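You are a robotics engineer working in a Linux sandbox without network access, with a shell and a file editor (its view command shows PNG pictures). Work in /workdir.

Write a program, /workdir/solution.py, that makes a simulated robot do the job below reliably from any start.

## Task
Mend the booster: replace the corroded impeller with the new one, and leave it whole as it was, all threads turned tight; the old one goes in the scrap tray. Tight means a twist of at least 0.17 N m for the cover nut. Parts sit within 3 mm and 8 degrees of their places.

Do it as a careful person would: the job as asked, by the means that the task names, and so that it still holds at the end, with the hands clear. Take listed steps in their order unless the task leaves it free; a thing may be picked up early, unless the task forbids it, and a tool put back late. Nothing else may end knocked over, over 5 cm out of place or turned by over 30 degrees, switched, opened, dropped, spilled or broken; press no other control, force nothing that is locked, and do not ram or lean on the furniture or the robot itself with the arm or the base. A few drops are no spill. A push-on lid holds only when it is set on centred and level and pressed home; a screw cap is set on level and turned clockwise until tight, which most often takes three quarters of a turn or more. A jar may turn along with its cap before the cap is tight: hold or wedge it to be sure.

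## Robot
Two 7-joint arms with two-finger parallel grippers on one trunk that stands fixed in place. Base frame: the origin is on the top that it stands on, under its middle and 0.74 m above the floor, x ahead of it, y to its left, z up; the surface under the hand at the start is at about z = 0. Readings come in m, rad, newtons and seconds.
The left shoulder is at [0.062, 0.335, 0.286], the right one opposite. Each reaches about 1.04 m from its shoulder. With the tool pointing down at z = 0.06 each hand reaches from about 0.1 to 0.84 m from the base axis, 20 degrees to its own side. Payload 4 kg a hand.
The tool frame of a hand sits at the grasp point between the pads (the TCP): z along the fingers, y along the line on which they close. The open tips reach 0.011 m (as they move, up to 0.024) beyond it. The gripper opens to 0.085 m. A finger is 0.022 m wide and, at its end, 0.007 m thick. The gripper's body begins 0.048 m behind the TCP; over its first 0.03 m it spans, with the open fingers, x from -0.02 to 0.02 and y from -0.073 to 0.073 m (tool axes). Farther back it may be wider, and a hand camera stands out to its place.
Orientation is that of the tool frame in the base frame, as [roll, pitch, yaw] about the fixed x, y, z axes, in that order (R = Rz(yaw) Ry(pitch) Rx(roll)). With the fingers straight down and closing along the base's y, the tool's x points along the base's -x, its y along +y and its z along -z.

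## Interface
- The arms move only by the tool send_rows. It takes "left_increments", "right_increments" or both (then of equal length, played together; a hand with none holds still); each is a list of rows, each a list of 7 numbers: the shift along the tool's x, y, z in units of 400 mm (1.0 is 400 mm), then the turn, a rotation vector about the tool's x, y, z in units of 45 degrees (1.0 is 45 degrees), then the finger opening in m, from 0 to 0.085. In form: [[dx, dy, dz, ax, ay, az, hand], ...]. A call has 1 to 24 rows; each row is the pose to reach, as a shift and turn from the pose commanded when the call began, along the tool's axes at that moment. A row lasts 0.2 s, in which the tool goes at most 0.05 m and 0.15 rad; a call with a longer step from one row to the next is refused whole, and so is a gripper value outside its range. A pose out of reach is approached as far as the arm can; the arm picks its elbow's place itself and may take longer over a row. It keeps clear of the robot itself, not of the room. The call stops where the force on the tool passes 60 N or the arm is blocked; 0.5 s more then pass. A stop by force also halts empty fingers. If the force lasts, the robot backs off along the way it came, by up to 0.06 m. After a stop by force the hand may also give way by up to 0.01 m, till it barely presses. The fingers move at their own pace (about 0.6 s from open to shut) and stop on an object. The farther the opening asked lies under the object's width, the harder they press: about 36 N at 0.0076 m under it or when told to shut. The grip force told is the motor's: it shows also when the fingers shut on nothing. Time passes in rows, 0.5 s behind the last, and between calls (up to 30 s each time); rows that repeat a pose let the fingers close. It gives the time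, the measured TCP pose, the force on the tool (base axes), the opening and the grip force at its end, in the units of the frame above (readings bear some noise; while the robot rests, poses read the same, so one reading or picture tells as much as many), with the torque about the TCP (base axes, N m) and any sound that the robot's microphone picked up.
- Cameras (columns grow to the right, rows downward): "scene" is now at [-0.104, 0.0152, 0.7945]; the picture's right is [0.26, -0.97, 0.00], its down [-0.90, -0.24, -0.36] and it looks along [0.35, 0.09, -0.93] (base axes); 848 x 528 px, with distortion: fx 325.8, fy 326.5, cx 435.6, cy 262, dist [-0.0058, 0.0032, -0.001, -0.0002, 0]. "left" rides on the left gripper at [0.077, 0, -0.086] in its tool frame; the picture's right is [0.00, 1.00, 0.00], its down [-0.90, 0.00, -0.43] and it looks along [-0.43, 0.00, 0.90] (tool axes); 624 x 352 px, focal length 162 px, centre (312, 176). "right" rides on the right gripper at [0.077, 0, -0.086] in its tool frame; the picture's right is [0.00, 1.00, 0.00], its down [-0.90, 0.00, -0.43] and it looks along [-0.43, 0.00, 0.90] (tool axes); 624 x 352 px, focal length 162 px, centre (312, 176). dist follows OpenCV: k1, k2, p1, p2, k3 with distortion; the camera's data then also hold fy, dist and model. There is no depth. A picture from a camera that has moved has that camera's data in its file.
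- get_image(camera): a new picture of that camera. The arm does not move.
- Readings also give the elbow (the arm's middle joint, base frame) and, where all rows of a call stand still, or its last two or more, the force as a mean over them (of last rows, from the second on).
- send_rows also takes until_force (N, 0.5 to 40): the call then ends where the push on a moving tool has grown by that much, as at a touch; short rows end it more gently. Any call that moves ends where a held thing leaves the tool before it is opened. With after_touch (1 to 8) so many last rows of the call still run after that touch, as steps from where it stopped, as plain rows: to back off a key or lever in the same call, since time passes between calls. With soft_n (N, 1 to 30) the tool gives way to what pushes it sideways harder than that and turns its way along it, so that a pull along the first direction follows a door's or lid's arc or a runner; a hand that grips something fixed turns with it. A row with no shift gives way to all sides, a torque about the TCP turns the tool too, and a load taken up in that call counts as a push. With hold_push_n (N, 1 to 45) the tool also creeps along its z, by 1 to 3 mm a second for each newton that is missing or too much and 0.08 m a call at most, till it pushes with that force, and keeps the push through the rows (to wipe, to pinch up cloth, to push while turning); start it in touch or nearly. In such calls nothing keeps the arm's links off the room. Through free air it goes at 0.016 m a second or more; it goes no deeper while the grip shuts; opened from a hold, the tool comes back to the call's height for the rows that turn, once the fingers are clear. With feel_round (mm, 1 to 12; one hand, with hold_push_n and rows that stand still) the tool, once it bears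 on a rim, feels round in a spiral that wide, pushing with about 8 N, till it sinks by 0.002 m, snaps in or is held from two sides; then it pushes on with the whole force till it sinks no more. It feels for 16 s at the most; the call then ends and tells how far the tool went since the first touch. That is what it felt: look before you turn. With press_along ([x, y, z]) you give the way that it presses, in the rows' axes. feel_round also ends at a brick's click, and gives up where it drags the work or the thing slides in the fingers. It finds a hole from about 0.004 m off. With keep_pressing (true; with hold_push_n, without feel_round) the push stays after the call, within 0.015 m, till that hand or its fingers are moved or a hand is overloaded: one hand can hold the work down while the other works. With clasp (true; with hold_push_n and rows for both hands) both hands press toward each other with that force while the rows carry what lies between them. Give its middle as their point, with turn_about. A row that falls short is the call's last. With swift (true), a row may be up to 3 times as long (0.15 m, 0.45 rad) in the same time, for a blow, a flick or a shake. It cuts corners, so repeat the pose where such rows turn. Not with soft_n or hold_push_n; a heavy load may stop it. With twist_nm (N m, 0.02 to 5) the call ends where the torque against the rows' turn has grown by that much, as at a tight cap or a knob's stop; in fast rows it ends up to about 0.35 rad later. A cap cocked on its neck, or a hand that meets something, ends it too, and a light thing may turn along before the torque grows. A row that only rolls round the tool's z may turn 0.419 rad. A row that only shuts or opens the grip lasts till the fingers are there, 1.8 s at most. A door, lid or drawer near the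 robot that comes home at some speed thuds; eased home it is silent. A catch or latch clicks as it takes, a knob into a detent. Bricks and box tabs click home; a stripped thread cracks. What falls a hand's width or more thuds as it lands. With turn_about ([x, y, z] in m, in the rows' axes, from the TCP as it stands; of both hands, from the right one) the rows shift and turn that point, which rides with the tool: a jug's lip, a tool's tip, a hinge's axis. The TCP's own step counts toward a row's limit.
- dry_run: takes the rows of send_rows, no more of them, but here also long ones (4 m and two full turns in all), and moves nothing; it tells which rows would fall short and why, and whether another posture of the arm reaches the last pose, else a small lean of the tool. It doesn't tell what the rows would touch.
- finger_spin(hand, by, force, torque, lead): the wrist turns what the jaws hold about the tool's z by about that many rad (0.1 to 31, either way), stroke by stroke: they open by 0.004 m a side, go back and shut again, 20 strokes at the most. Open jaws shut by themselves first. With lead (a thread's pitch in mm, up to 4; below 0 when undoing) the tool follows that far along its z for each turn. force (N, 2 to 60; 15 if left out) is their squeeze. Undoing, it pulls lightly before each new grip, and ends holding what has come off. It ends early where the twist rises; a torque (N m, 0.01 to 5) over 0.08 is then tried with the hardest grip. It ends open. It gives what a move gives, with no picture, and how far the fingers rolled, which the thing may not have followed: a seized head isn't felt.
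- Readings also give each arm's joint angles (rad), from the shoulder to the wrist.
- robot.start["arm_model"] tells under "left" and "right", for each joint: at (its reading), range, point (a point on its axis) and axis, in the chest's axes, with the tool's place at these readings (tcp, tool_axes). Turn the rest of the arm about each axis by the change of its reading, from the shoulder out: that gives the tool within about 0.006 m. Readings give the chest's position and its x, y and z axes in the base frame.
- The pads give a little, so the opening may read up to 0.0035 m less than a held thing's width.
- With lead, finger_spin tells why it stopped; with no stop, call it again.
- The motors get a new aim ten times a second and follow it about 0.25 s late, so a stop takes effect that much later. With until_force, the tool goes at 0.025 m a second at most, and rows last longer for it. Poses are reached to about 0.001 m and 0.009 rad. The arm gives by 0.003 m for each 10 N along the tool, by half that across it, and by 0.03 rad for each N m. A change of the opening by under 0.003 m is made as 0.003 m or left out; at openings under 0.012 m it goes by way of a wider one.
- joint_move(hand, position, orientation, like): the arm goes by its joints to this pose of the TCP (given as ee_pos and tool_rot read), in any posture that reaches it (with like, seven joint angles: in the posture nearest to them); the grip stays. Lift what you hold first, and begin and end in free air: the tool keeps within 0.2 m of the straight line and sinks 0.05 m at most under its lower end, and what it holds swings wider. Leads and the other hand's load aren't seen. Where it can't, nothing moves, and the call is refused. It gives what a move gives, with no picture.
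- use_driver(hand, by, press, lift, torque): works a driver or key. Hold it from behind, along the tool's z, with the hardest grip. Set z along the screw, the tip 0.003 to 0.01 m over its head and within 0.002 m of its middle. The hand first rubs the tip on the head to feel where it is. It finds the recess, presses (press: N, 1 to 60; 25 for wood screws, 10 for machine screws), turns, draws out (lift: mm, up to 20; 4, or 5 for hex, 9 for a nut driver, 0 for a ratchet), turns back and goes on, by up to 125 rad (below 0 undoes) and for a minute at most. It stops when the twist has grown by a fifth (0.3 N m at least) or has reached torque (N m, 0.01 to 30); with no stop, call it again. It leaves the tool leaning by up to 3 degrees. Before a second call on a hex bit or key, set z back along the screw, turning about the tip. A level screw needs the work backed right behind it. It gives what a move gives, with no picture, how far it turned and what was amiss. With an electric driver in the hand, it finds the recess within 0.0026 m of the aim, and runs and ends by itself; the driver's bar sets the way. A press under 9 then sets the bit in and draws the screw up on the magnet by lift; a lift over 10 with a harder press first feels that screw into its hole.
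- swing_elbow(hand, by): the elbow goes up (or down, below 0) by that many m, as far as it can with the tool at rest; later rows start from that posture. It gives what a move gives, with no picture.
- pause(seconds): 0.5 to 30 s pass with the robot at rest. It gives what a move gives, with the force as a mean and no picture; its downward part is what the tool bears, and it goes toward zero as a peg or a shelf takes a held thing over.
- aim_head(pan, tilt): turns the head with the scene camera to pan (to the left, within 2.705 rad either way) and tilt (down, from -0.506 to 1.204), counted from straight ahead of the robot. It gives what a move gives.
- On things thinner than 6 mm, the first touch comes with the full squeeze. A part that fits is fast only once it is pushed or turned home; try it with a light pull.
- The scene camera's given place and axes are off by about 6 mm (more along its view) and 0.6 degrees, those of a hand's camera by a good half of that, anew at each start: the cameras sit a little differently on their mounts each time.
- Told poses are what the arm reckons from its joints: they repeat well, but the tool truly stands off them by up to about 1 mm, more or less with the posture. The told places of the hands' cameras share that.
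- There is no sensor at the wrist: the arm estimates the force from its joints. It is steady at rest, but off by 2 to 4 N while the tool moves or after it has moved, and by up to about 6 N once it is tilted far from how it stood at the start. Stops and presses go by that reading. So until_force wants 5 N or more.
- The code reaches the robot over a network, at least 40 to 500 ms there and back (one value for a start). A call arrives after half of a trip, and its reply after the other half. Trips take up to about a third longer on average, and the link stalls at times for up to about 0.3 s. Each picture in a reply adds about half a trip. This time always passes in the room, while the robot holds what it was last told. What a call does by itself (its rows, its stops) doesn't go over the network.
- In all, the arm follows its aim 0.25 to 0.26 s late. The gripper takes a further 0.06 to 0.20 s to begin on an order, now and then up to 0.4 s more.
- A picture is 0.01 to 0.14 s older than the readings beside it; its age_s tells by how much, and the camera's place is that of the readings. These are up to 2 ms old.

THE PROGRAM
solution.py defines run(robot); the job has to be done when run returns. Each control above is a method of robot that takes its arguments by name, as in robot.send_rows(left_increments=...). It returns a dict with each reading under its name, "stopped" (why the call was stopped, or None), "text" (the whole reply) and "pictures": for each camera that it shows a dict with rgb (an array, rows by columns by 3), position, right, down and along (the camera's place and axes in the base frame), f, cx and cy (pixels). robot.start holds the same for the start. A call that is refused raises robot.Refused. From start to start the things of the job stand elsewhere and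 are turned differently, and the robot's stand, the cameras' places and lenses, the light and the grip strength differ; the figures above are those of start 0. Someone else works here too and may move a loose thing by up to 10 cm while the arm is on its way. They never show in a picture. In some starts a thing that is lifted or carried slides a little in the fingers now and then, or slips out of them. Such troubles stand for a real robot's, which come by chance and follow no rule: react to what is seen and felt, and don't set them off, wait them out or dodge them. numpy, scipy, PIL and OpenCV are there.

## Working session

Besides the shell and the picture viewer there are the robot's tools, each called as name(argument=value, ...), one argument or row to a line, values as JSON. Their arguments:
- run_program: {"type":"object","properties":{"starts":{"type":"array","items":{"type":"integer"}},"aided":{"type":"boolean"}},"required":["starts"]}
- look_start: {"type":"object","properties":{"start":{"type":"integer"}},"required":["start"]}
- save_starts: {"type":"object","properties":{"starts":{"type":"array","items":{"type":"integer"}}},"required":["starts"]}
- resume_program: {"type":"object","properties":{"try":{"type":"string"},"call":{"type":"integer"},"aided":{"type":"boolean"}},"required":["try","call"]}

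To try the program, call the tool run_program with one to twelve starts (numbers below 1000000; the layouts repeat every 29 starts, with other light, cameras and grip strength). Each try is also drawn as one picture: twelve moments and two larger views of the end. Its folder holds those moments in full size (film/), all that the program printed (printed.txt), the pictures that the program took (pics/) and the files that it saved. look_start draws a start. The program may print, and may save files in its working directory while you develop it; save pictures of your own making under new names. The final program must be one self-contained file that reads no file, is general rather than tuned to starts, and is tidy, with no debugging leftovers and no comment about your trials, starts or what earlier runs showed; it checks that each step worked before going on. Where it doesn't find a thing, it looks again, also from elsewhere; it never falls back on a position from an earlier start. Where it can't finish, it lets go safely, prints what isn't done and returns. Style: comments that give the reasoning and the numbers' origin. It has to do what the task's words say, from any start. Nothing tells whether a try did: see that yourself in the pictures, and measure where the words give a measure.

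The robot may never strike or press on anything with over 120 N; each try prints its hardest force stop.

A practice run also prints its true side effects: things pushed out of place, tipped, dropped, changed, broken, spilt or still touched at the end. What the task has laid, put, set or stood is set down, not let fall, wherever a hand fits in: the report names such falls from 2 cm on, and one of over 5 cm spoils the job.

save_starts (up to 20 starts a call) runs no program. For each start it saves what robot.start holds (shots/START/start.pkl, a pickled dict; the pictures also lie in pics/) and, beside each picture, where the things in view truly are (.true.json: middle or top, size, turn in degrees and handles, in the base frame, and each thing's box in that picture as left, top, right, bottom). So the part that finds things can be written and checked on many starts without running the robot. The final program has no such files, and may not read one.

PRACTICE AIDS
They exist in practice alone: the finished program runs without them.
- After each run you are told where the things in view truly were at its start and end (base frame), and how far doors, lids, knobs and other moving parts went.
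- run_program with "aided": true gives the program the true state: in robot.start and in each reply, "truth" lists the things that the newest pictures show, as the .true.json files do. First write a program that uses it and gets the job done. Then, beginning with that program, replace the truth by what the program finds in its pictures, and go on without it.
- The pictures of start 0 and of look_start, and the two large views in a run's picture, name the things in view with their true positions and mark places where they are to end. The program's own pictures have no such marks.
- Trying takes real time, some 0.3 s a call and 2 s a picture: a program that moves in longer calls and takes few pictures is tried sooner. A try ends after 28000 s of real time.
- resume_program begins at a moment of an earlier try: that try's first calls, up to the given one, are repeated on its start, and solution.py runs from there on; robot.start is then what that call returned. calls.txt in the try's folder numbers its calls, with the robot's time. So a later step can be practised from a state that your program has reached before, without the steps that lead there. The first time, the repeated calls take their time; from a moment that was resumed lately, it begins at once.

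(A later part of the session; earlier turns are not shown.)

```bash
cd /workdir && wc -l src/*.py && cat build.sh && cat src/a_head.py && cat dev/harness.py
```

```text
  181 src/a_head.py
  284 src/b_see.py
  259 src/c_arm.py
  670 src/d_job.py
 1394 total
#!/bin/bash
cd /workdir; cat src/[a-z]_*.py > dev/sol.py
if [ "$1" = final ]; then cp dev/sol.py solution.py; else cat dev/sol.py dev/harness.py > solution.py; fi
python3 -c "import ast;ast.parse(open('solution.py').read())" && wc -l dev/sol.py
"""Mend the booster pump: nuts off, cover off, impellers swapped, cover on, nuts tight.

The arm nearer the pump does the whole job. It first calibrates its hand camera on the
three nuts and maps the bench. Every loose part is looked at again just before it is
gripped, measured in the hand, checked for sliding before it is fitted, and set down by
touch. Lengths are in m, angles in rad, forces in N, all in the base frame.
"""
from contextlib import suppress
from dataclasses import dataclass, field, replace
from itertools import product

import cv2
import numpy as np
from scipy import ndimage, optimize
from scipy.spatial.transform import Rotation

UP = np.array([0.0, 0.0, 1.0])
TURN = 2 * np.pi

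# The pump, as measured in rectified pictures and by touch. Heights are above the bench.
STUD_CIRCLE = 0.054     # radius on which the three studs stand
STUD_TOP = 0.166
COVER_SEAT = 0.150      # underside of the seated cover
NUT_SEAT = 0.158        # top of the cover's plate, underside of a tight nut
IMPELLER_SEAT = 0.1415  # underside of the seated impeller
BORE = 0.0084           # side of the impellers' square bore; the shaft's is 0.008
PITCH = 0.001           # of the studs' thread
THREAD_TURNS = 6.0      # from tight to free
TRAY_FLOOR = 0.004
TRAY_RIM = 0.028

# The hand and the arm.
WIDE = 0.085            # full opening
SHUT = 0.0              # asking for this opening gives the hardest grip
PLAY = 0.014            # open fingers pass a part with half of this to spare on either side
PAD_SPOT = 0.0185       # parts are held this far beyond the TCP, 5 mm short of the tips
WRIST = 0.309           # from the TCP back to the middle of the wrist (arm model)
REACH = (0.265, 0.70)   # from shoulder to wrist, set by the range of the elbow
TWIST = 2.3             # heading either side of neutral; joint 7 ends at 3.05
LEANS = (0.0, 0.2, 0.35, 0.5, 0.65, 0.8, 0.9, 1.05, 1.25)   # at the last the hand nears the bench
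HOVER = 0.06            # the last look at a part is taken this far above its grasp
SURVEYED = 0.7          # the bench is mapped and searched this far round the pump
OVERVIEW = 0.34         # TCP height for wide looks; the leaflets are 0.265 high


@dataclass(frozen=True)
class Kind:
    """One sort of part as it lies upright: a disc, with a handle on it for the fingers."""
    colour: str
    radius: float   # of its footprint
    body: float     # radius of the disc
    ledge: float    # height of the disc, which the fingertips have to stay above
    width: float    # of the handle: the hub, the knob, the whole nut
    height: float
    hold: float     # height of the pads' spot; the tips then stay 4 mm or more over the ledge
    period: float   # it looks the same after this turn


NUT = Kind('brass', 0.0125, 0.012, 0.0, 0.0245, 0.018, 0.0125, TURN)
COVER = Kind('blue', 0.066, 0.045, 0.008, 0.032, 0.031, 0.0245, TURN / 3)
NEW_IMPELLER = Kind('brass', 0.029, 0.0285, 0.007, 0.021, 0.023, 0.017, TURN / 4)
OLD_IMPELLER = replace(NEW_IMPELLER, colour='green')
TRAY = Kind('red', 0.085, 0.06, 0.0, 0.17, TRAY_RIM, 0.0, TURN / 2)


@dataclass(eq=False)
class Part:
    """A loose thing and how it lay when it was last seen."""
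    name: str
    kind: Kind
    centre: np.ndarray = None
    yaw: float = 0.0    # of the bore's sides, or of the cover's first ear
    tip: np.ndarray = field(default_factory=lambda: np.zeros(3))    # rotation from upright

    @property
    def base(self):
        return self.rims()[..., 2].min()

    @property
    def axis(self):
        return Rotation.from_rotvec(self.tip).apply(UP)

    def on_axis(self, height):
        return self.centre + self.axis * (height - self.kind.height / 2)

    def rims(self):
        """For each of the cylinders that make it up, points round both its ends."""
        kind = self.kind
        solids = [(circle(kind.width / 2), kind.height)]
        if kind.ledge:
            solids.append((circle(kind.body), kind.ledge))
        if kind is COVER:
            solids += [(ear + circle(0.012), kind.ledge) for ear in circle(STUD_CIRCLE, 3, self.yaw)]
        rims = np.array([np.vstack([rim, rim + UP * height]) for rim, height in solids])
        turn = Rotation.from_rotvec(self.tip).as_matrix()
        return self.centre + (rims - UP * kind.height / 2) @ turn.T


class Trouble(Exception):
    """A step did not work."""


class Astray(Trouble):
    """A part has fallen, is gone from its place, or cannot be taken as it lies."""

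    def __init__(self, part, how):
        super().__init__(f'the {part.name} {how}')
        self.part = part


# ---------------------------------------------------------------- geometry

def fold(angle, period=TURN):
    """The equivalent angle that is nearest to zero."""
    return (angle + period / 2) % period - period / 2


def toward(angle):
    return np.array([np.cos(angle), np.sin(angle), 0.0])


def at_height(point, z):
    return np.array([point[0], point[1], z])


def apart(a, b):
    """Distance along the bench."""
    return np.hypot(a[..., 0] - b[..., 0], a[..., 1] - b[..., 1])


def circle(radius, count=24, first=0.0):
    angles = first + np.arange(count) * TURN / count
    return radius * np.column_stack([np.cos(angles), np.sin(angles), np.zeros(count)])


def square(side, yaw):
    """Points on the sides of a square, short of its corners, which blur."""
    edge = [(side / 2, along, 0.0) for along in np.linspace(-0.3, 0.3, 5) * BORE]
    return np.concatenate([Rotation.from_rotvec(UP * (yaw + k * TURN / 4)).apply(edge)
                           for k in range(4)])


def grid(centre, half, step):
    """A level square of points."""
    line = np.arange(-half, half + step / 2, step)
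    x, y = np.meshgrid(line, line, indexing='ij')
    return centre + np.stack([x, y, np.zeros_like(x)], axis=-1)


def ramp(value, low, high):
    return np.clip((value - low) / (high - low), 0, 1)


def peak(scores):
    return np.unravel_index(np.argmax(scores), scores.shape)


@dataclass(frozen=True)
class Pose:
    """A pose of the tool, fingers down.

    The camera stands out toward `heading`, which is not wrapped, as the way that the
    wrist is wound matters. `lean` tips the tool about the closing line, camera up.
    """
    point: np.ndarray
    heading: float
    lean: float = 0.0

    @property
    def axes(self):
        ahead, across = toward(self.heading), toward(self.heading - TURN / 4)
        cos, sin = np.cos(self.lean), np.sin(self.lean)
        return np.column_stack([cos * ahead + sin * UP, across, sin * ahead - cos * UP])

    def moved(self, shift, turn=0.0):
        return Pose(self.point + shift, self.heading + turn, self.lean)

    def at_height(self, z):
        return Pose(at_height(self.point, z), self.heading, self.lean)




# ======================= DEV HARNESS
import pickle as _pk, traceback as _tb, time as _time
_L=[];_ST={'truth':None,'clock':0,'n':0,'pics':[],'depth':0}
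np.set_printoptions(precision=4,suppress=True,linewidth=200)
def _log(*a):
    with open('log.txt','a') as f: f.write('%4d %6.1f '%(_ST['n'],_ST['clock'])+' '*_ST['depth']+' '.join(str(x) for x in a)+'\n')
def _fmt(x):
    if isinstance(x,Part): return '<%s %s %.1f>'%(x.name,None if x.centre is None else np.round(x.centre,4),np.degrees(x.yaw))
    if isinstance(x,Pose): return '(%s h%.2f l%.2f)'%(np.round(x.point,3),x.heading,x.lean)
    if isinstance(x,(float,np.floating)): return '%.3f'%x
    if isinstance(x,(list,View)): return '..'
    if isinstance(x,tuple): return '('+','.join(_fmt(y) for y in x)+')'
    return str(x)
_NAMES={'cover':'pump cover'}
def _true(part):
    n='cover nut' if part.kind is NUT else _NAMES.get(part.name,part.name)
    T=[t for t in (_ST['truth'] or []) if t['name']==n]
    if not T or part.centre is None: return 'no truth'
    t=min(T,key=lambda t:np.linalg.norm(np.array(t['centre'])-part.centre));c=np.array(t['centre'])
    if part.kind is COVER: c=c+0.0107*toward(np.radians(t['yaw']+90))
    return 'TRUE d=%s yaw %s tilt %s'%(np.round((part.centre-c)*1e3,1),t['yaw'],t.get('tilt'))
def _wrap(cls,name,after=None):
    f=getattr(cls,name)
    def g(self,*a,**k):
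        _log('>',name,*[_fmt(x) for x in a]);_ST['depth']+=1
        try: r=f(self,*a,**k)
        except (Trouble,_ST['Refused']) as e:
            if not getattr(e,'_seen',0):
                e._seen=1;_log('!!',name,type(e).__name__,e);print('!!',_ST['n'],name,e)
            raise
        finally: _ST['depth']-=1
        if r is not None or after: _log('<',name,_fmt(r),after(self,*a) if after else '')
        return r
    setattr(cls,name,g)
for _n in 'survey search pick grip check_hold put_aside set_down unscrew start_nut is_tight screw_on lift_cover scrap_old fit back_off plan_grasp stroke comes_free best_spot stand_up inspect final_check'.split():
    if hasattr(Job,_n): _wrap(Job,_n)
_wrap(Job,'spot_again',lambda s,p,v:_fmt(p)+_true(p))
_m=measure
def measure(view,part,reach):
    top,yaw,c=FITS[part.kind](view,part.top,reach);r=_m(view,part,reach)
    _log('measure',part.name,'c=%.2f'%c,'d',np.round((top-part.top)[:2]*1e3,2),'dyaw %.1f'%np.degrees(fold(yaw-part.yaw,part.kind.period)),_fmt(r),_true(r or part));return r
_c=calibrate
def calibrate(*a):
    r=_c(*a);_log('calibrate',r);return r
class _Proxy:
    def __init__(s,r): s._r=r;s.start=r.start;s.Refused=r.Refused
    def __getattr__(s,name):
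        f=getattr(s._r,name)
        def g(**k):
            _ST['n']+=1
            r=f(**k)
            if name=='get_image':
                _ST['truth']=r.get('truth');_log('pic',k['camera'])
                _ST['pics'].append((_ST['n'],r.get('truth')))
            elif name=='dry_run':
                if 'fall short' in r['text']: _log('dry',r['text'][:200].replace('\n',' '))
            elif name=='send_rows':
                side=[x for x in k if x.endswith('increments')][0].split('_')[0];_ST['clock']=r['clock'];t=r['text']
                extra=[l[:220] for l in t.split('\n') if not l.startswith(('left','right','chest','head','clock')) and l.strip()]
                rot=Rotation.from_euler('xyz',r[side+'_tool_rot']).as_matrix()
                _log('go',side[0],len(k[side+'_increments']),np.array(r[side+'_ee_pos']),'h%.3f'%np.arctan2(rot[0,1],-rot[1,1]),'F',r[side+'_contact_force'],'Tz',r[side+'_wrist_torque'][2],'w',r[side+'_grip_width'],r[side+'_grasp_force'],'q7',r[side+'_joint angles'][6],'el',r[side+'_elbow'][2],{a:b for a,b in k.items() if not a.endswith('increments')} or '',*extra)
            return r
        return g
_run=run
def run(robot):
    _ST['Refused']=robot.Refused
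    try: _run(_Proxy(robot))
    except Exception:
        _log(_tb.format_exc());print(_tb.format_exc()[-600:])
    _pk.dump(_ST['pics'],open('truths.pkl','wb'));print('clock',_ST['clock'])
```

```bash
cd /workdir && cat src/b_see.py
```

```text
# ---------------------------------------------------------------- seeing

class View:
    """One picture, with its camera's geometry and the colours that matter."""

    def __init__(self, picture, mount=np.zeros(6), opening=None):
        self.picture = picture
        self.focal = np.array([picture['f'], picture.get('fy', picture['f'])])
        self.middle = np.array([picture['cx'], picture['cy']]) - 0.5
        self.set_mount(mount)

        # Colours are told apart by the logarithms of channel ratios, which shadows leave
        # alone. Typical (red/green, green/blue): bench (0.2, 0.45), brass (0.25, 1.1),
        # pump (-0.55, -0.5), corroded impeller (-0.4, 0.2), tray (1.3, 0).
        rgb = picture['rgb'].astype(np.float32)
        red, green, blue = np.moveaxis(np.log(cv2.GaussianBlur(rgb, (0, 0), 0.6) + 3), 2, 0)
        self.warm, self.yellow = red - green, green - blue
        off_hue = np.maximum(abs(self.warm - 0.2) - 0.1, 0)
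        # Where brass glares, red and green are clipped and only blue falls short of white.
        glare = ramp(np.minimum(red, green), np.log(200), np.log(230)) * ramp(self.yellow, 0.1, 0.2)
        self.colours = {
            'blue': ramp(blue - red, 0.25, 0.75) * ramp(-self.yellow, 0.05, 0.2),
            'brass': np.maximum(ramp(self.yellow - 1.5 * off_hue, 0.58, 0.82), glare),
            'green': ramp(-self.warm, 0.0, 0.15) * ramp(self.yellow, -0.05, 0.05),
            'red': ramp(self.warm - np.maximum(self.yellow, 0), 0.4, 0.7)}
        self.light = np.log(rgb.sum(axis=2) + 12)
        self.blue_light = np.log(np.maximum(rgb[..., 2] - 0.4 * rgb[..., 0], 0) + 10)

        # A hand's fingers fill its picture from row 200 down, but for the gap between
        # them, which is 0.135 m from the camera and ends at the palm in row 265.
        self.open = np.ones(rgb.shape[:2], np.float32)
        if opening is not None:
            self.open[200:] = 0
            gap, column = int(self.focal[0] * opening / 2 / 0.135), int(self.middle[0])
            self.open[200:265, column - gap:column + gap + 1] = 1

    def set_mount(self, mount):
        """Correct the told camera pose by a shift and a turn in the camera's own axes."""
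        told = np.column_stack([self.picture[axis] for axis in ('right', 'down', 'along')])
        self.position = self.picture['position'] + told @ mount[:3]
        self.axes = told @ Rotation.from_rotvec(mount[3:]).as_matrix()

    def project(self, points):
        """Column and row of base-frame points; far outside for those behind the camera."""
        local = (points - self.position) @ self.axes
        ahead = local[..., 2] > 0.02
        x, y = (local[..., k] / np.where(ahead, local[..., 2], 1) for k in (0, 1))
        k1, k2, p1, p2, k3 = self.picture.get('dist', np.zeros(5))
        r2 = np.minimum(x * x + y * y, 4)
        radial = 1 + r2 * (k1 + r2 * (k2 + r2 * k3))
        bent = np.stack([x * radial + 2 * p1 * x * y + p2 * (r2 + 2 * x * x),
                         y * radial + 2 * p2 * x * y + p1 * (r2 + 2 * y * y)], axis=-1)
        return np.where(ahead[..., None], bent * self.focal + self.middle, -99)

    def sample(self, image, points):
        pixels = self.project(points)
        return ndimage.map_coordinates(image, [pixels[..., 1], pixels[..., 0]], order=1)

    def in_line(self, points, centre, radius, heights):
        """Which points' lines of sight cross a level disc round `centre` at these heights."""
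        crosses = np.zeros(points.shape[:-1], bool)
        for z in heights:
            share = (z - points[..., 2:]) / (self.position[2] - points[..., 2:])
            crosses |= apart(points + share * (self.position - points), centre) < radius
        return crosses

    def bare_bench(self, near):
        """Mask of the pixels that show bare wood, like that round the point `near`."""
        ring = np.concatenate([at_height(near, 0) + circle(r, 60) for r in (0.12, 0.16, 0.2)])
        warm, yellow = self.sample(self.warm, ring), self.sample(self.yellow, ring)
        woody = (abs(warm - 0.25) < 0.25) & (abs(yellow - 0.45) < 0.25)
        wood = (np.median(warm[woody]), np.median(yellow[woody])) if woody.any() else (0.2, 0.45)
        # Black things take on the room's warm light, so small dark patches are left out too.
        around = cv2.morphologyEx(self.light, cv2.MORPH_CLOSE, np.ones((21, 21), np.uint8))
        mask = ((abs(self.warm - wood[0]) < 0.13) & (abs(self.yellow - wood[1]) < 0.17)
                & (self.light > around - 0.4) & (self.light > np.log(70)))
        mask = cv2.medianBlur(mask.astype(np.uint8), 3)
        return cv2.erode(mask, np.ones((3, 3), np.uint8)) * self.open


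def ring_mean(image, step, outer, inner=0.0):
    """Mean over a disc or a ring round each cell of a level grid."""
    cells = grid(np.zeros(3), step * np.ceil(outer / step), step)
    distance = apart(cells, np.zeros(3))
    kernel = ((distance >= inner) & (distance <= outer)).astype(np.float32)
    return cv2.filter2D(image.astype(np.float32), -1, kernel / kernel.sum(),
                        borderType=cv2.BORDER_CONSTANT)


def climb(score, start, steps, effort=400):
    """The nearby maximum of a score, and its value."""
    simplex = np.vstack([np.zeros(len(steps)), np.eye(len(steps))])
    best = optimize.minimize(
        lambda move: -score(start + move * steps), simplex[0], method='Nelder-Mead',
        options=dict(initial_simplex=simplex, xatol=0.02, maxfev=effort))
    return start + best.x * steps, -best.fun


def rim_contrast(view, image, centres, inside, outside):
    """How much darker it is just inside a rim; the root favours rims dark all round."""
    centres = centres[..., None, :]
    drop = view.sample(image, centres + outside) - view.sample(image, centres + inside)
    return np.sqrt(np.maximum(drop, 0) + 0.01).mean(axis=-1) ** 2


def fit_hole(view, image, near, reach, radius):
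    """Centre and contrast of a round hole in the level plane through `near`."""
    cells = grid(near, reach, 0.0005)
    rough = rim_contrast(view, image, cells, circle(radius - 0.0014), circle(radius + 0.0014))
    rims = circle(radius - 0.0008), circle(radius + 0.0008)
    xy, contrast = climb(lambda xy: rim_contrast(view, image, at_height(xy, near[2]), *rims),
                         cells[peak(rough)][:2], np.full(2, 0.0004))
    return at_height(xy, near[2]), contrast


def fit_nut(view, near, reach):
    """Middle of a nut's top, no yaw, and how plainly its hole (radius 0.0033) shows."""
    top, contrast = fit_hole(view, view.light, near, reach, 0.0033)
    return top, 0.0, contrast


def fit_impeller(view, near, reach):
    """Middle and yaw of the square bore in a hub's top, and how plainly it shows."""
    cells, yaws = grid(near, reach, 0.0006), np.radians(np.arange(0, 90, 10))
    rough = np.array([rim_contrast(view, view.light, cells, square(BORE - 0.003, yaw),
                                   square(BORE + 0.003, yaw)) for yaw in yaws])
    centre, bright = cells[peak(rough)[1:]], np.exp(view.light)
    for _ in range(2):
        patch = grid(centre, 0.008, 0.0002)
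        light, radius = view.sample(bright, patch), apart(patch, centre)
        bore, hub = (np.median(light[abs(radius - r) < 0.001]) for r in (0.001, 0.008))
        # The blurred edge lies half way between the two; the corners are 0.0059 out.
        dark = ramp((hub - light) / max(hub - bore, 1), 0.4, 0.6) * (radius < 0.0068) + 1e-9
        centre = np.average(patch, axis=(0, 1), weights=np.dstack([dark] * 3))
    # The corners lead the fourth angular moment, which gives the yaw to about 1 degree.
    bearing = np.arctan2(patch[..., 1] - centre[1], patch[..., 0] - centre[0])
    return centre, np.angle(-np.sum(dark * radius ** 2 * np.exp(4j * bearing))) / 4, rough.max()


def fit_cover(view, near, reach):
    """Middle of the cover's top and its yaw, by its three holes, and how plainly they show."""
    knob = COVER.height - COVER.ledge
    cells, yaws = grid(near - UP * knob, reach, 0.001), np.radians(np.arange(0, 120, 1.5))
    wide = grid(near - UP * knob, reach + STUD_CIRCLE + 0.002, 0.001)
    holes = rim_contrast(view, view.blue_light, wide, circle(0.0021, 12), circle(0.0051, 12))
    rough = []
    for yaw in yaws:
        spots = (cells[..., None, :] + circle(STUD_CIRCLE, 3, yaw) - wide[0, 0]) / 0.001
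        found = ndimage.map_coordinates(holes, [spots[..., 0], spots[..., 1]], order=1)
        rough.append(np.log(found + 0.01).sum(axis=-1))
    best = peak(np.array(rough))
    ears = circle(STUD_CIRCLE, 3, yaws[best[0]])
    fits = [fit_hole(view, view.blue_light, cells[best[1:]] + ear, 0.002, 0.0036) for ear in ears]
    found = np.array([centre for centre, _ in fits])
    centre = found.mean(axis=0)
    yaw = yaws[best[0]] + np.cross(ears, found - centre)[:, 2].mean() / STUD_CIRCLE ** 2
    # Holes that are not where a level cover has them mean that it is tilted.
    misfit = apart(found, centre + circle(STUD_CIRCLE, 3, yaw)).max()
    contrast = min(contrast for _, contrast in fits) if misfit < 0.0012 else 0.0
    return centre + UP * knob, yaw, contrast


FITS = {NUT: fit_nut, COVER: fit_cover, NEW_IMPELLER: fit_impeller, OLD_IMPELLER: fit_impeller}
PLAIN = 0.25    # holes and bores give a contrast of 0.4 to 2, other spots under 0.2


def measure(view, part, reach):
    """The part as this close view shows it, or None unless it is plainly there, upright."""
    rise = UP * part.kind.height / 2
    top, yaw, contrast = FITS[part.kind](view, part.centre + rise, reach)
    if contrast < PLAIN:
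        return None
    yaw = part.yaw + fold(yaw - part.yaw, part.kind.period)
    return Part(part.name, part.kind, top - rise, yaw)


class Outline:
    """The pixels round a fallen part in one view, against which a guess of its lie is tried."""

    SIZE = 160

    def __init__(self, view, part, others):
        self.view = view
        half = (1.3 * part.kind.radius + 0.02) / np.linalg.norm(part.centre - view.position)
        self.zoom = self.SIZE / (2 * half * view.focal[0])
        self.corner = view.project(part.centre) - self.SIZE / 2 / self.zoom
        rows, columns = np.indices((self.SIZE, self.SIZE)) / self.zoom
        pixels = [rows + self.corner[1], columns + self.corner[0]]
        self.colour, self.known = (ndimage.map_coordinates(image, pixels, order=1)
                                   for image in (view.colours[part.kind.colour], view.open))
        for other in others:
            self.known[ndimage.binary_dilation(self.draw(other.rims()), iterations=3)] = 0
        # The cover may lie on the pump, which is as blue: then only the colour's edges count.
        blurred = ndimage.gaussian_filter(self.colour, 6) * (part.kind is COVER)
        self.weights = (self.colour - 0.5 * blurred - 0.35) * self.known

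    def draw(self, rims):
        mask = np.zeros((self.SIZE, self.SIZE), np.uint8)
        for rim in (self.view.project(rims) - self.corner) * self.zoom:
            cv2.fillConvexPoly(mask, cv2.convexHull((rim * 16).astype(np.int32)), 1, shift=4)
        return mask.view(bool)


def fit_lie(views, part, others):
    """The part placed and tipped so that its outlines match these views, or None."""
    outlines = [Outline(view, part, others) for view in views]

    def placed(fit):
        return replace(part, centre=fit[:3], tip=at_height(fit[3:5], 0), yaw=fit[5])

    def score(fit):
        rims = placed(fit).rims()
        return sum(outline.weights[outline.draw(rims)].sum() for outline in outlines)

    tips = [np.zeros(3), *circle(0.8, 5), *circle(1.6, 6), *circle(2.4, 5), np.pi * toward(0)]
    yaws = np.arange(4) * TURN / 12 if part.kind is COVER else [0.0]
    fits = [(np.array([*part.centre, *tip[:2], yaw]), 0) for tip in tips for yaw in yaws]
    for keep, effort in ((len(fits), 50), (6, 250), (2, 400)):
        fits = [climb(score, fit, np.array([0.005, 0.005, 0.005, 0.25, 0.25, 0.25]), effort)
                for fit, _ in fits[:keep]]
        fits.sort(key=lambda entry: -entry[1])
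    best = placed(fits[0][0])
    # A nut is the same either way up.
    tilt = np.linalg.norm(best.tip) + 1e-9
    best.tip *= fold(tilt, TURN / 2 if part.kind is NUT else TURN) / tilt
    shown = np.concatenate([outline.colour[outline.draw(best.rims()) & (outline.known > 0.5)]
                            for outline in outlines])
    return best if shown.size and shown.mean() > 0.55 else None


def patch_scores(view, kind, cells, step, visible):
    """For each cell, how like a lone patch of this kind's colour and size it looks (0 to 1)."""
    colour = view.sample(view.colours[kind.colour], cells) * visible
    means = []
    for ring in ((kind.body,), (1.2 * kind.radius + 0.016, 1.2 * kind.radius + 0.006)):
        seen = ring_mean(visible, step, *ring)
        means.append(ring_mean(colour, step, *ring) / np.maximum(seen, 0.7))
    return np.clip(means[0] - 1.5 * means[1], 0, 1)


def spot_pump(view, near, half):
    """Score, axis and first stud's bearing of the best blue disc with three brass nuts.

    The pump scores about 0.85; its pictures on the leaflet stay under 0.45.
    """
    step, yaws = 0.004, np.radians(np.arange(0, 120, 8))
    cells = grid(at_height(near, NUT_SEAT + 0.014), half, step)
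    cover = ramp(ring_mean(view.sample(view.colours['blue'], cells), step, 0.038), 0.5, 0.9)
    brass = view.sample(view.colours['brass'], cells)
    nuts = np.sqrt(np.clip(ring_mean(brass, step, 0.011) - ring_mean(brass, step, 0.028, 0.02),
                           0, 1))
    scores = np.array([cover * np.mean([ndimage.shift(nuts, -stud[:2] / step, order=0)
                                        for stud in circle(STUD_CIRCLE, 3, yaw)], axis=0)
                       for yaw in yaws])
    best = peak(scores)
    return scores[best], at_height(cells[best[1:]], 0), yaws[best[0]]


def calibrate(views, axis, yaw):
    """The pump's axis and yaw and the camera's mount, from views of the nuts all round.

    An error of the mount turns with the hand and the pump does not, which parts the two;
    the studs' known circle gives the camera's height. Also returns the median misfit in px.
    """
    def tops(fit):
        for view in views:
            view.set_mount(fit[3:])
        return at_height(fit, NUT_SEAT + NUT.height) + circle(STUD_CIRCLE, 3, fit[2])

    def misfits(fit, seen):
        points = tops(fit)
        pixels = np.array([view.project(points) for view in views])
        # Holes are found to about 0.4 px; the mount is off by about 4 mm and 0.006 rad.
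        return np.concatenate([(pixels - seen).ravel() / 0.4, fit[3:6] / 0.004, fit[6:] / 0.006])

    fit = np.concatenate([axis[:2], [yaw], np.zeros(6)])
    for reach in (0.014, 0.003):
        points = tops(fit)
        seen = np.array([[view.project(fit_nut(view, point, reach)[0]) for point in points]
                         for view in views])
        fit = optimize.least_squares(misfits, fit, args=(seen,), loss='soft_l1', x_scale=0.001).x
    return at_height(fit, 0), fit[2], fit[3:], 0.4 * np.median(abs(misfits(fit, seen)[:-6]))
```

```bash
cd /workdir && cat src/c_arm.py
```

```text
# ---------------------------------------------------------------- moving

@dataclass(frozen=True)
class Hold:
    """How a part sits in the hand."""
    part: Part
    offset: np.ndarray  # of its centre from the TCP, in tool axes
    yaw: float          # its yaw less the tool's heading
    lean: float         # the tool's lean at which it is upright

    def carried(self, pose):
        """The part as it should be with the tool at this pose."""
        return replace(self.part, centre=pose.point + pose.axes @ self.offset,
                       yaw=pose.heading + self.yaw, tip=pose.axes[:, 1] * (pose.lean - self.lean))

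    def pose_for(self, centre, heading, lean=0.0):
        pose = Pose(centre, heading, lean)
        return pose.moved(-pose.axes @ self.offset)

    def resting(self, lean):
        """Height of its centre when it rests on something, with the tool at this lean."""
        part = self.carried(Pose(UP, 0.0, lean))
        return part.centre[2] - part.base


class Arm:
    """One arm: its readings, its camera and its plain moves."""

    def __init__(self, robot, side):
        self.robot, self.side = robot, side
        self.sign = 1 if side == 'left' else -1
        self.shoulder = np.add(robot.start['arm_model'][side]['point'][1],
                               robot.start['chest position'])
        self.mount = np.zeros(6)
        self.hold = None
        self.read(robot.start)
        self.opening = min(self.width, WIDE)

    def read(self, reply):
        point = np.array(reply[self.side + '_ee_pos'])
        self.axes = Rotation.from_euler('xyz', reply[self.side + '_tool_rot']).as_matrix()
        # Joint 7 tells which way the wrist is wound: it is near zero at the neutral heading.
        wound = self.neutral(point) - self.sign * reply[self.side + '_joint angles'][6]
        heading = wound + fold(np.arctan2(self.axes[0, 1], -self.axes[1, 1]) - wound)
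        self.pose = Pose(point, heading, np.arctan2(self.axes[2, 0], -self.axes[2, 2]))
        self.width = reply[self.side + '_grip_width']
        self.force = np.array(reply[self.side + '_contact_force'])
        self.twist = reply[self.side + '_wrist_torque'][2]

    @property
    def empty(self):
        """Whether the fingers have shut further than any part lets them."""
        return self.width < 0.012

    def neutral(self, point):
        """The heading straight away from the shoulder, which leaves the wrist unwound."""
        return np.arctan2(point[1] - self.shoulder[1], point[0] - self.shoulder[0])

    def unwound(self, heading, point, period=TURN):
        """The equivalent heading that is nearest to neutral at this point."""
        return self.neutral(point) + fold(heading - self.neutral(point), period)

    def winding(self, pose):
        return pose.heading - self.neutral(pose.point)

    def stretch(self, pose):
        return np.linalg.norm(pose.point - WRIST * pose.axes[:, 2] - self.shoulder)

    def reaches(self, pose, spare=0.0):
        return REACH[0] + spare < self.stretch(pose) < REACH[1] - spare

    def raised(self, pose, z):
        """The pose at this height, drawn in if the arm is too short for it there."""
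        pose = pose.at_height(z)
        while self.stretch(pose) >= REACH[1]:
            pose = pose.moved(-0.01 * toward(self.neutral(pose.point)))
        return pose

    def look(self):
        picture = self.robot.get_image(camera=self.side)['pictures'][self.side]
        return View(picture, self.mount, self.width)

    def row(self, shift=(0, 0, 0), turn=(0, 0, 0)):
        return [*np.divide(shift, 0.4), *np.divide(turn, TURN / 8), self.opening]

    def rows_to(self, poses):
        return [self.row(self.axes.T @ (pose.point - self.pose.point),
                         Rotation.from_matrix(self.axes.T @ pose.axes).as_rotvec())
                for pose in poses]

    def send(self, rows, **stops):
        """Play rows. Returns whether a stop ended them early."""
        reply = self.robot.send_rows(**{self.side + '_increments': rows}, **stops)
        self.read(reply)
        if self.hold and self.empty:
            part, self.hold = self.hold.part, None
            part.centre = at_height(self.pose.point, part.kind.height / 2)
            raise Astray(part, 'slipped out of the hand')
        if 'out of reach' in reply['text']:
            raise Trouble('a pose was out of reach')
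        return bool(reply['stopped'])

    def follow(self, poses):
        """Go through free air. Calls stay under half a turn, where a rotation vector flips."""
        for first in range(0, len(poses), 21):
            if self.send(self.rows_to(poses[first:first + 21])):
                raise Trouble('the arm was stopped on its way')

    def can_follow(self, poses):
        """Ask the robot, which also knows its joint limits and its own body."""
        keys = poses[::-int(np.ceil(len(poses) / 20))][::-1]
        return 'fall short' not in self.robot.dry_run(
            **{self.side + '_increments': self.rows_to(keys)})['text']

    def line(self, start, goal):
        """Poses from start to goal, round the shoulder, as the arm cannot pass close to it."""
        ends = [np.array([apart(pose.point, self.shoulder), self.neutral(pose.point),
                          pose.point[2], pose.heading, pose.lean]) for pose in (start, goal)]
        out, swing, rise, turn, tip = ends[1] - ends[0]
        length = np.linalg.norm([out, swing * max(ends[0][0], ends[1][0]), rise])
        # A row may go 0.05 m and 0.15 rad; parts are carried at half that speed.
        count = max(length / (0.025 if self.hold else 0.045), np.hypot(turn, tip) / 0.135, 1)
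        steps = np.linspace(ends[0], ends[1], int(np.ceil(count)) + 1)[1:]
        return [Pose(at_height(self.shoulder + radius * toward(bearing), z), heading, lean)
                for radius, bearing, z, heading, lean in steps]

    def park(self):
        """Go high and out on the arm's own side, elbow up and all joints far from their ends."""
        point = self.shoulder + (0.33, self.sign * 0.1, 0.14)
        goal, high = Pose(point, self.neutral(point)), self.raised(self.pose, point[2])
        with suppress(Trouble):     # a joint at its end is what the next move cures
            self.follow(self.line(self.pose, high) + self.line(high, goal))
        # A move by the joints may swing 0.2 m wide and sink 0.05 m, so it has to start high.
        if self.pose.point[2] > OVERVIEW - 0.01:
            with suppress(self.robot.Refused):
                self.read(self.robot.joint_move(
                    hand=self.side, position=point.tolist(), like=[-0.3, 0.2, 0, 1.5, 0, 1.4, 0],
                    orientation=Rotation.from_matrix(goal.axes).as_euler('xyz').tolist()))

    def settle(self, pose):
        """Go to a pose close by. A move ends up to 1 mm off, so try for half of that."""
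        for _ in range(3):
            self.follow(self.line(self.pose, pose))
            if apart(self.pose.point, pose.point) < 0.0005:
                return

    def shift_up(self, rise, step=0.02, **stops):
        """Go straight up or down from the pose last commanded, which holds in contact too."""
        count = min(24, int(np.ceil(abs(rise) / step)))
        shifts = np.linspace(0, rise, count + 1)[1:]
        return self.send([self.row(self.axes[2] * shift) for shift in shifts], **stops)

    def touch_down(self, lowest, force=7):
        """Sink till the hand meets something, to `lowest` at most. Returns whether it did."""
        return self.shift_up(lowest - self.pose.point[2], 0.004, until_force=force)

    def set_fingers(self, opening):
        self.opening = min(opening, WIDE)
        self.send([self.row()])

    def roll(self, angle, opening, pitch=0.0, **stops):
        """Set the fingers, then roll clockwise as seen from above, along a thread if given."""
        self.opening = opening
        angles = np.linspace(0, angle, int(np.ceil(abs(angle) / 0.41)) + 1)
        return self.send([self.row(UP * pitch * a / TURN, UP * a) for a in angles], **stops)


def hand_shape(opening):
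    """Balls (x, y, z, radius in tool axes) that wrap the hand; the first 8 are the fingers."""
    half = opening / 2
    balls = [(x, side * (half + 0.004), z, 0.006)
             for x in (-0.006, 0.006) for side in (-1, 1) for z in (0.018, 0.0)]
    for side in (-1, 1):
        balls += [(0, side * (half + 0.014), -0.035, 0.018),    # finger links
                  (0, side * (0.04 + half / 3), -0.07, 0.02),   # knuckles
                  (0.062, side * 0.03, -0.155, 0.024)]          # housing on the wrist
    balls += [(0.08, 0, -0.097, 0.024), (-0.04, 0, -0.1, 0.022)]    # camera, box opposite
    balls += [(0, 0, -0.07, 0.025), (0, 0, -WRIST, 0.055)]
    balls += [(0, 0, -z, 0.04) for z in np.arange(0.115, 0.28, 0.025)]
    return np.array(balls)


class Bench:
    """What stands in the hand's way: the pump, the robot, the loose parts and all else."""

    CELL = 0.01
    LAYERS = 30     # nothing on the bench is higher than the leaflets

    def __init__(self, axis, pipes, shoulders, parts):
        self.axis, self.parts = axis, parts
        self.cells = grid(axis, SURVEYED, self.CELL)
        ahead, across = toward(pipes), toward(pipes + TURN / 4)
        # Upright cylinders (centre, radius, top), measured in side views.
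        self.pump = [(axis, 0.053, COVER_SEAT)]
        for stud in axis + circle(STUD_CIRCLE, 3, pipes + TURN / 2):
            self.pump += [(stud, 0.012, COVER_SEAT), (stud, 0.003, STUD_TOP)]
        for side in (-1, 1):
            self.pump += [(axis + 0.065 * ahead + side * 0.025 * across, 0.02, 0.15),   # pipes
                          (axis - 0.062 * ahead + side * 0.017 * across, 0.023, 0.11)]  # box
        # The arms' feet; the head post's foot, the plate on it and its pole, which leans back.
        self.body = [(shoulder, 0.05, 0.35) for shoulder in shoulders]
        self.body += [(np.zeros(3), 0.05, 0.07)]
        self.body += [(x * toward(0), 0.032, 0.105) for x in np.arange(-0.11, 0.06, 0.04)]
        self.body += [(-0.16 * z * toward(0), 0.03, z + 0.15) for z in np.arange(0.05, 0.7, 0.15)]

    def carve(self, views):
        """Map the rest: space through which some view sees bare wood is empty."""
        levels = (np.arange(self.LAYERS) + 0.5) * self.CELL
        voxels = self.cells[:, :, None] + levels[:, None] * UP
        empty = np.zeros(voxels.shape[:3], bool)
        for view in views:
            empty |= view.sample(view.bare_bench(self.axis), voxels) > 0.9
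        # Things stand on the bench, so a column ends at its first empty voxel.
        heights = ndimage.grey_closing(np.cumprod(~empty, axis=2).sum(axis=2), 3) * self.CELL
        for part in self.lying():
            own = apart(self.cells, part.centre) < part.kind.radius + 0.02
            heights[own & (heights < 0.15)] = 0
        self.floor_gap = ndimage.distance_transform_edt(heights == 0) * self.CELL
        # The cylinders fit the pump and the robot more closely than their outlines do.
        heights[apart(self.cells, self.axis) < 0.115] = 0
        for centre, radius, _ in self.body:
            heights[apart(self.cells, centre) < radius + 0.03] = 0
        levels = (np.arange(self.LAYERS + 10) + 0.5) * self.CELL
        self.gap = (ndimage.distance_transform_edt(levels > heights[..., None]) - 0.5) * self.CELL

    def known(self, but=()):
        return [part for part in self.parts if part not in but and part.centre is not None]

    def lying(self, but=()):
        """The loose things that lie on the bench."""
        return [part for part in self.known(but) if part.base < 0.05]

    def room_round(self, but):
        """For each cell, the distance along the bench to whatever is nearest."""
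        return np.min([self.floor_gap - self.CELL / 2]
                      + [apart(self.cells, part.centre) - part.kind.radius
                         for part in self.lying(but)], axis=0)

    def clearance(self, poses, opening, hold=None, but=(), pump=True):
        """For each pose, the least gap between the hand, with its load, and anything else."""
        balls = hand_shape(opening)
        hand = slice(8, len(balls))
        if hold:
            but, level = (*but, hold.part), Pose(np.zeros(3), 0.0)
            load = hold.carried(level).rims()[:, ::2].reshape(-1, 3) @ level.axes
            balls = np.vstack([balls, np.column_stack([load, np.zeros(len(load))])])
        points = np.array([pose.point + balls[:, :3] @ pose.axes.T for pose in poses])
        index = (points - self.cells[0, 0] - UP * self.CELL / 2) / self.CELL
        gaps = ndimage.map_coordinates(self.gap, np.moveaxis(index, 2, 0), order=1, mode='nearest')
        gaps[:, hand] = np.minimum(gaps[:, hand], points[:, hand, 2])
        loose = [(rim.mean(axis=0), apart(rim, rim.mean(axis=0)).max(), rim[:, 2].max())
                 for part in self.known(but) for rim in part.rims()]
        for centre, radius, top in self.body + loose + (self.pump if pump else []):
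            out, over = apart(points, centre) - radius, points[..., 2] - top
            outside = np.hypot(np.maximum(out, 0), np.maximum(over, 0))
            gaps = np.minimum(gaps, outside + np.minimum(np.maximum(out, over), 0))
        return (gaps - balls[:, 3]).min(axis=1)
```

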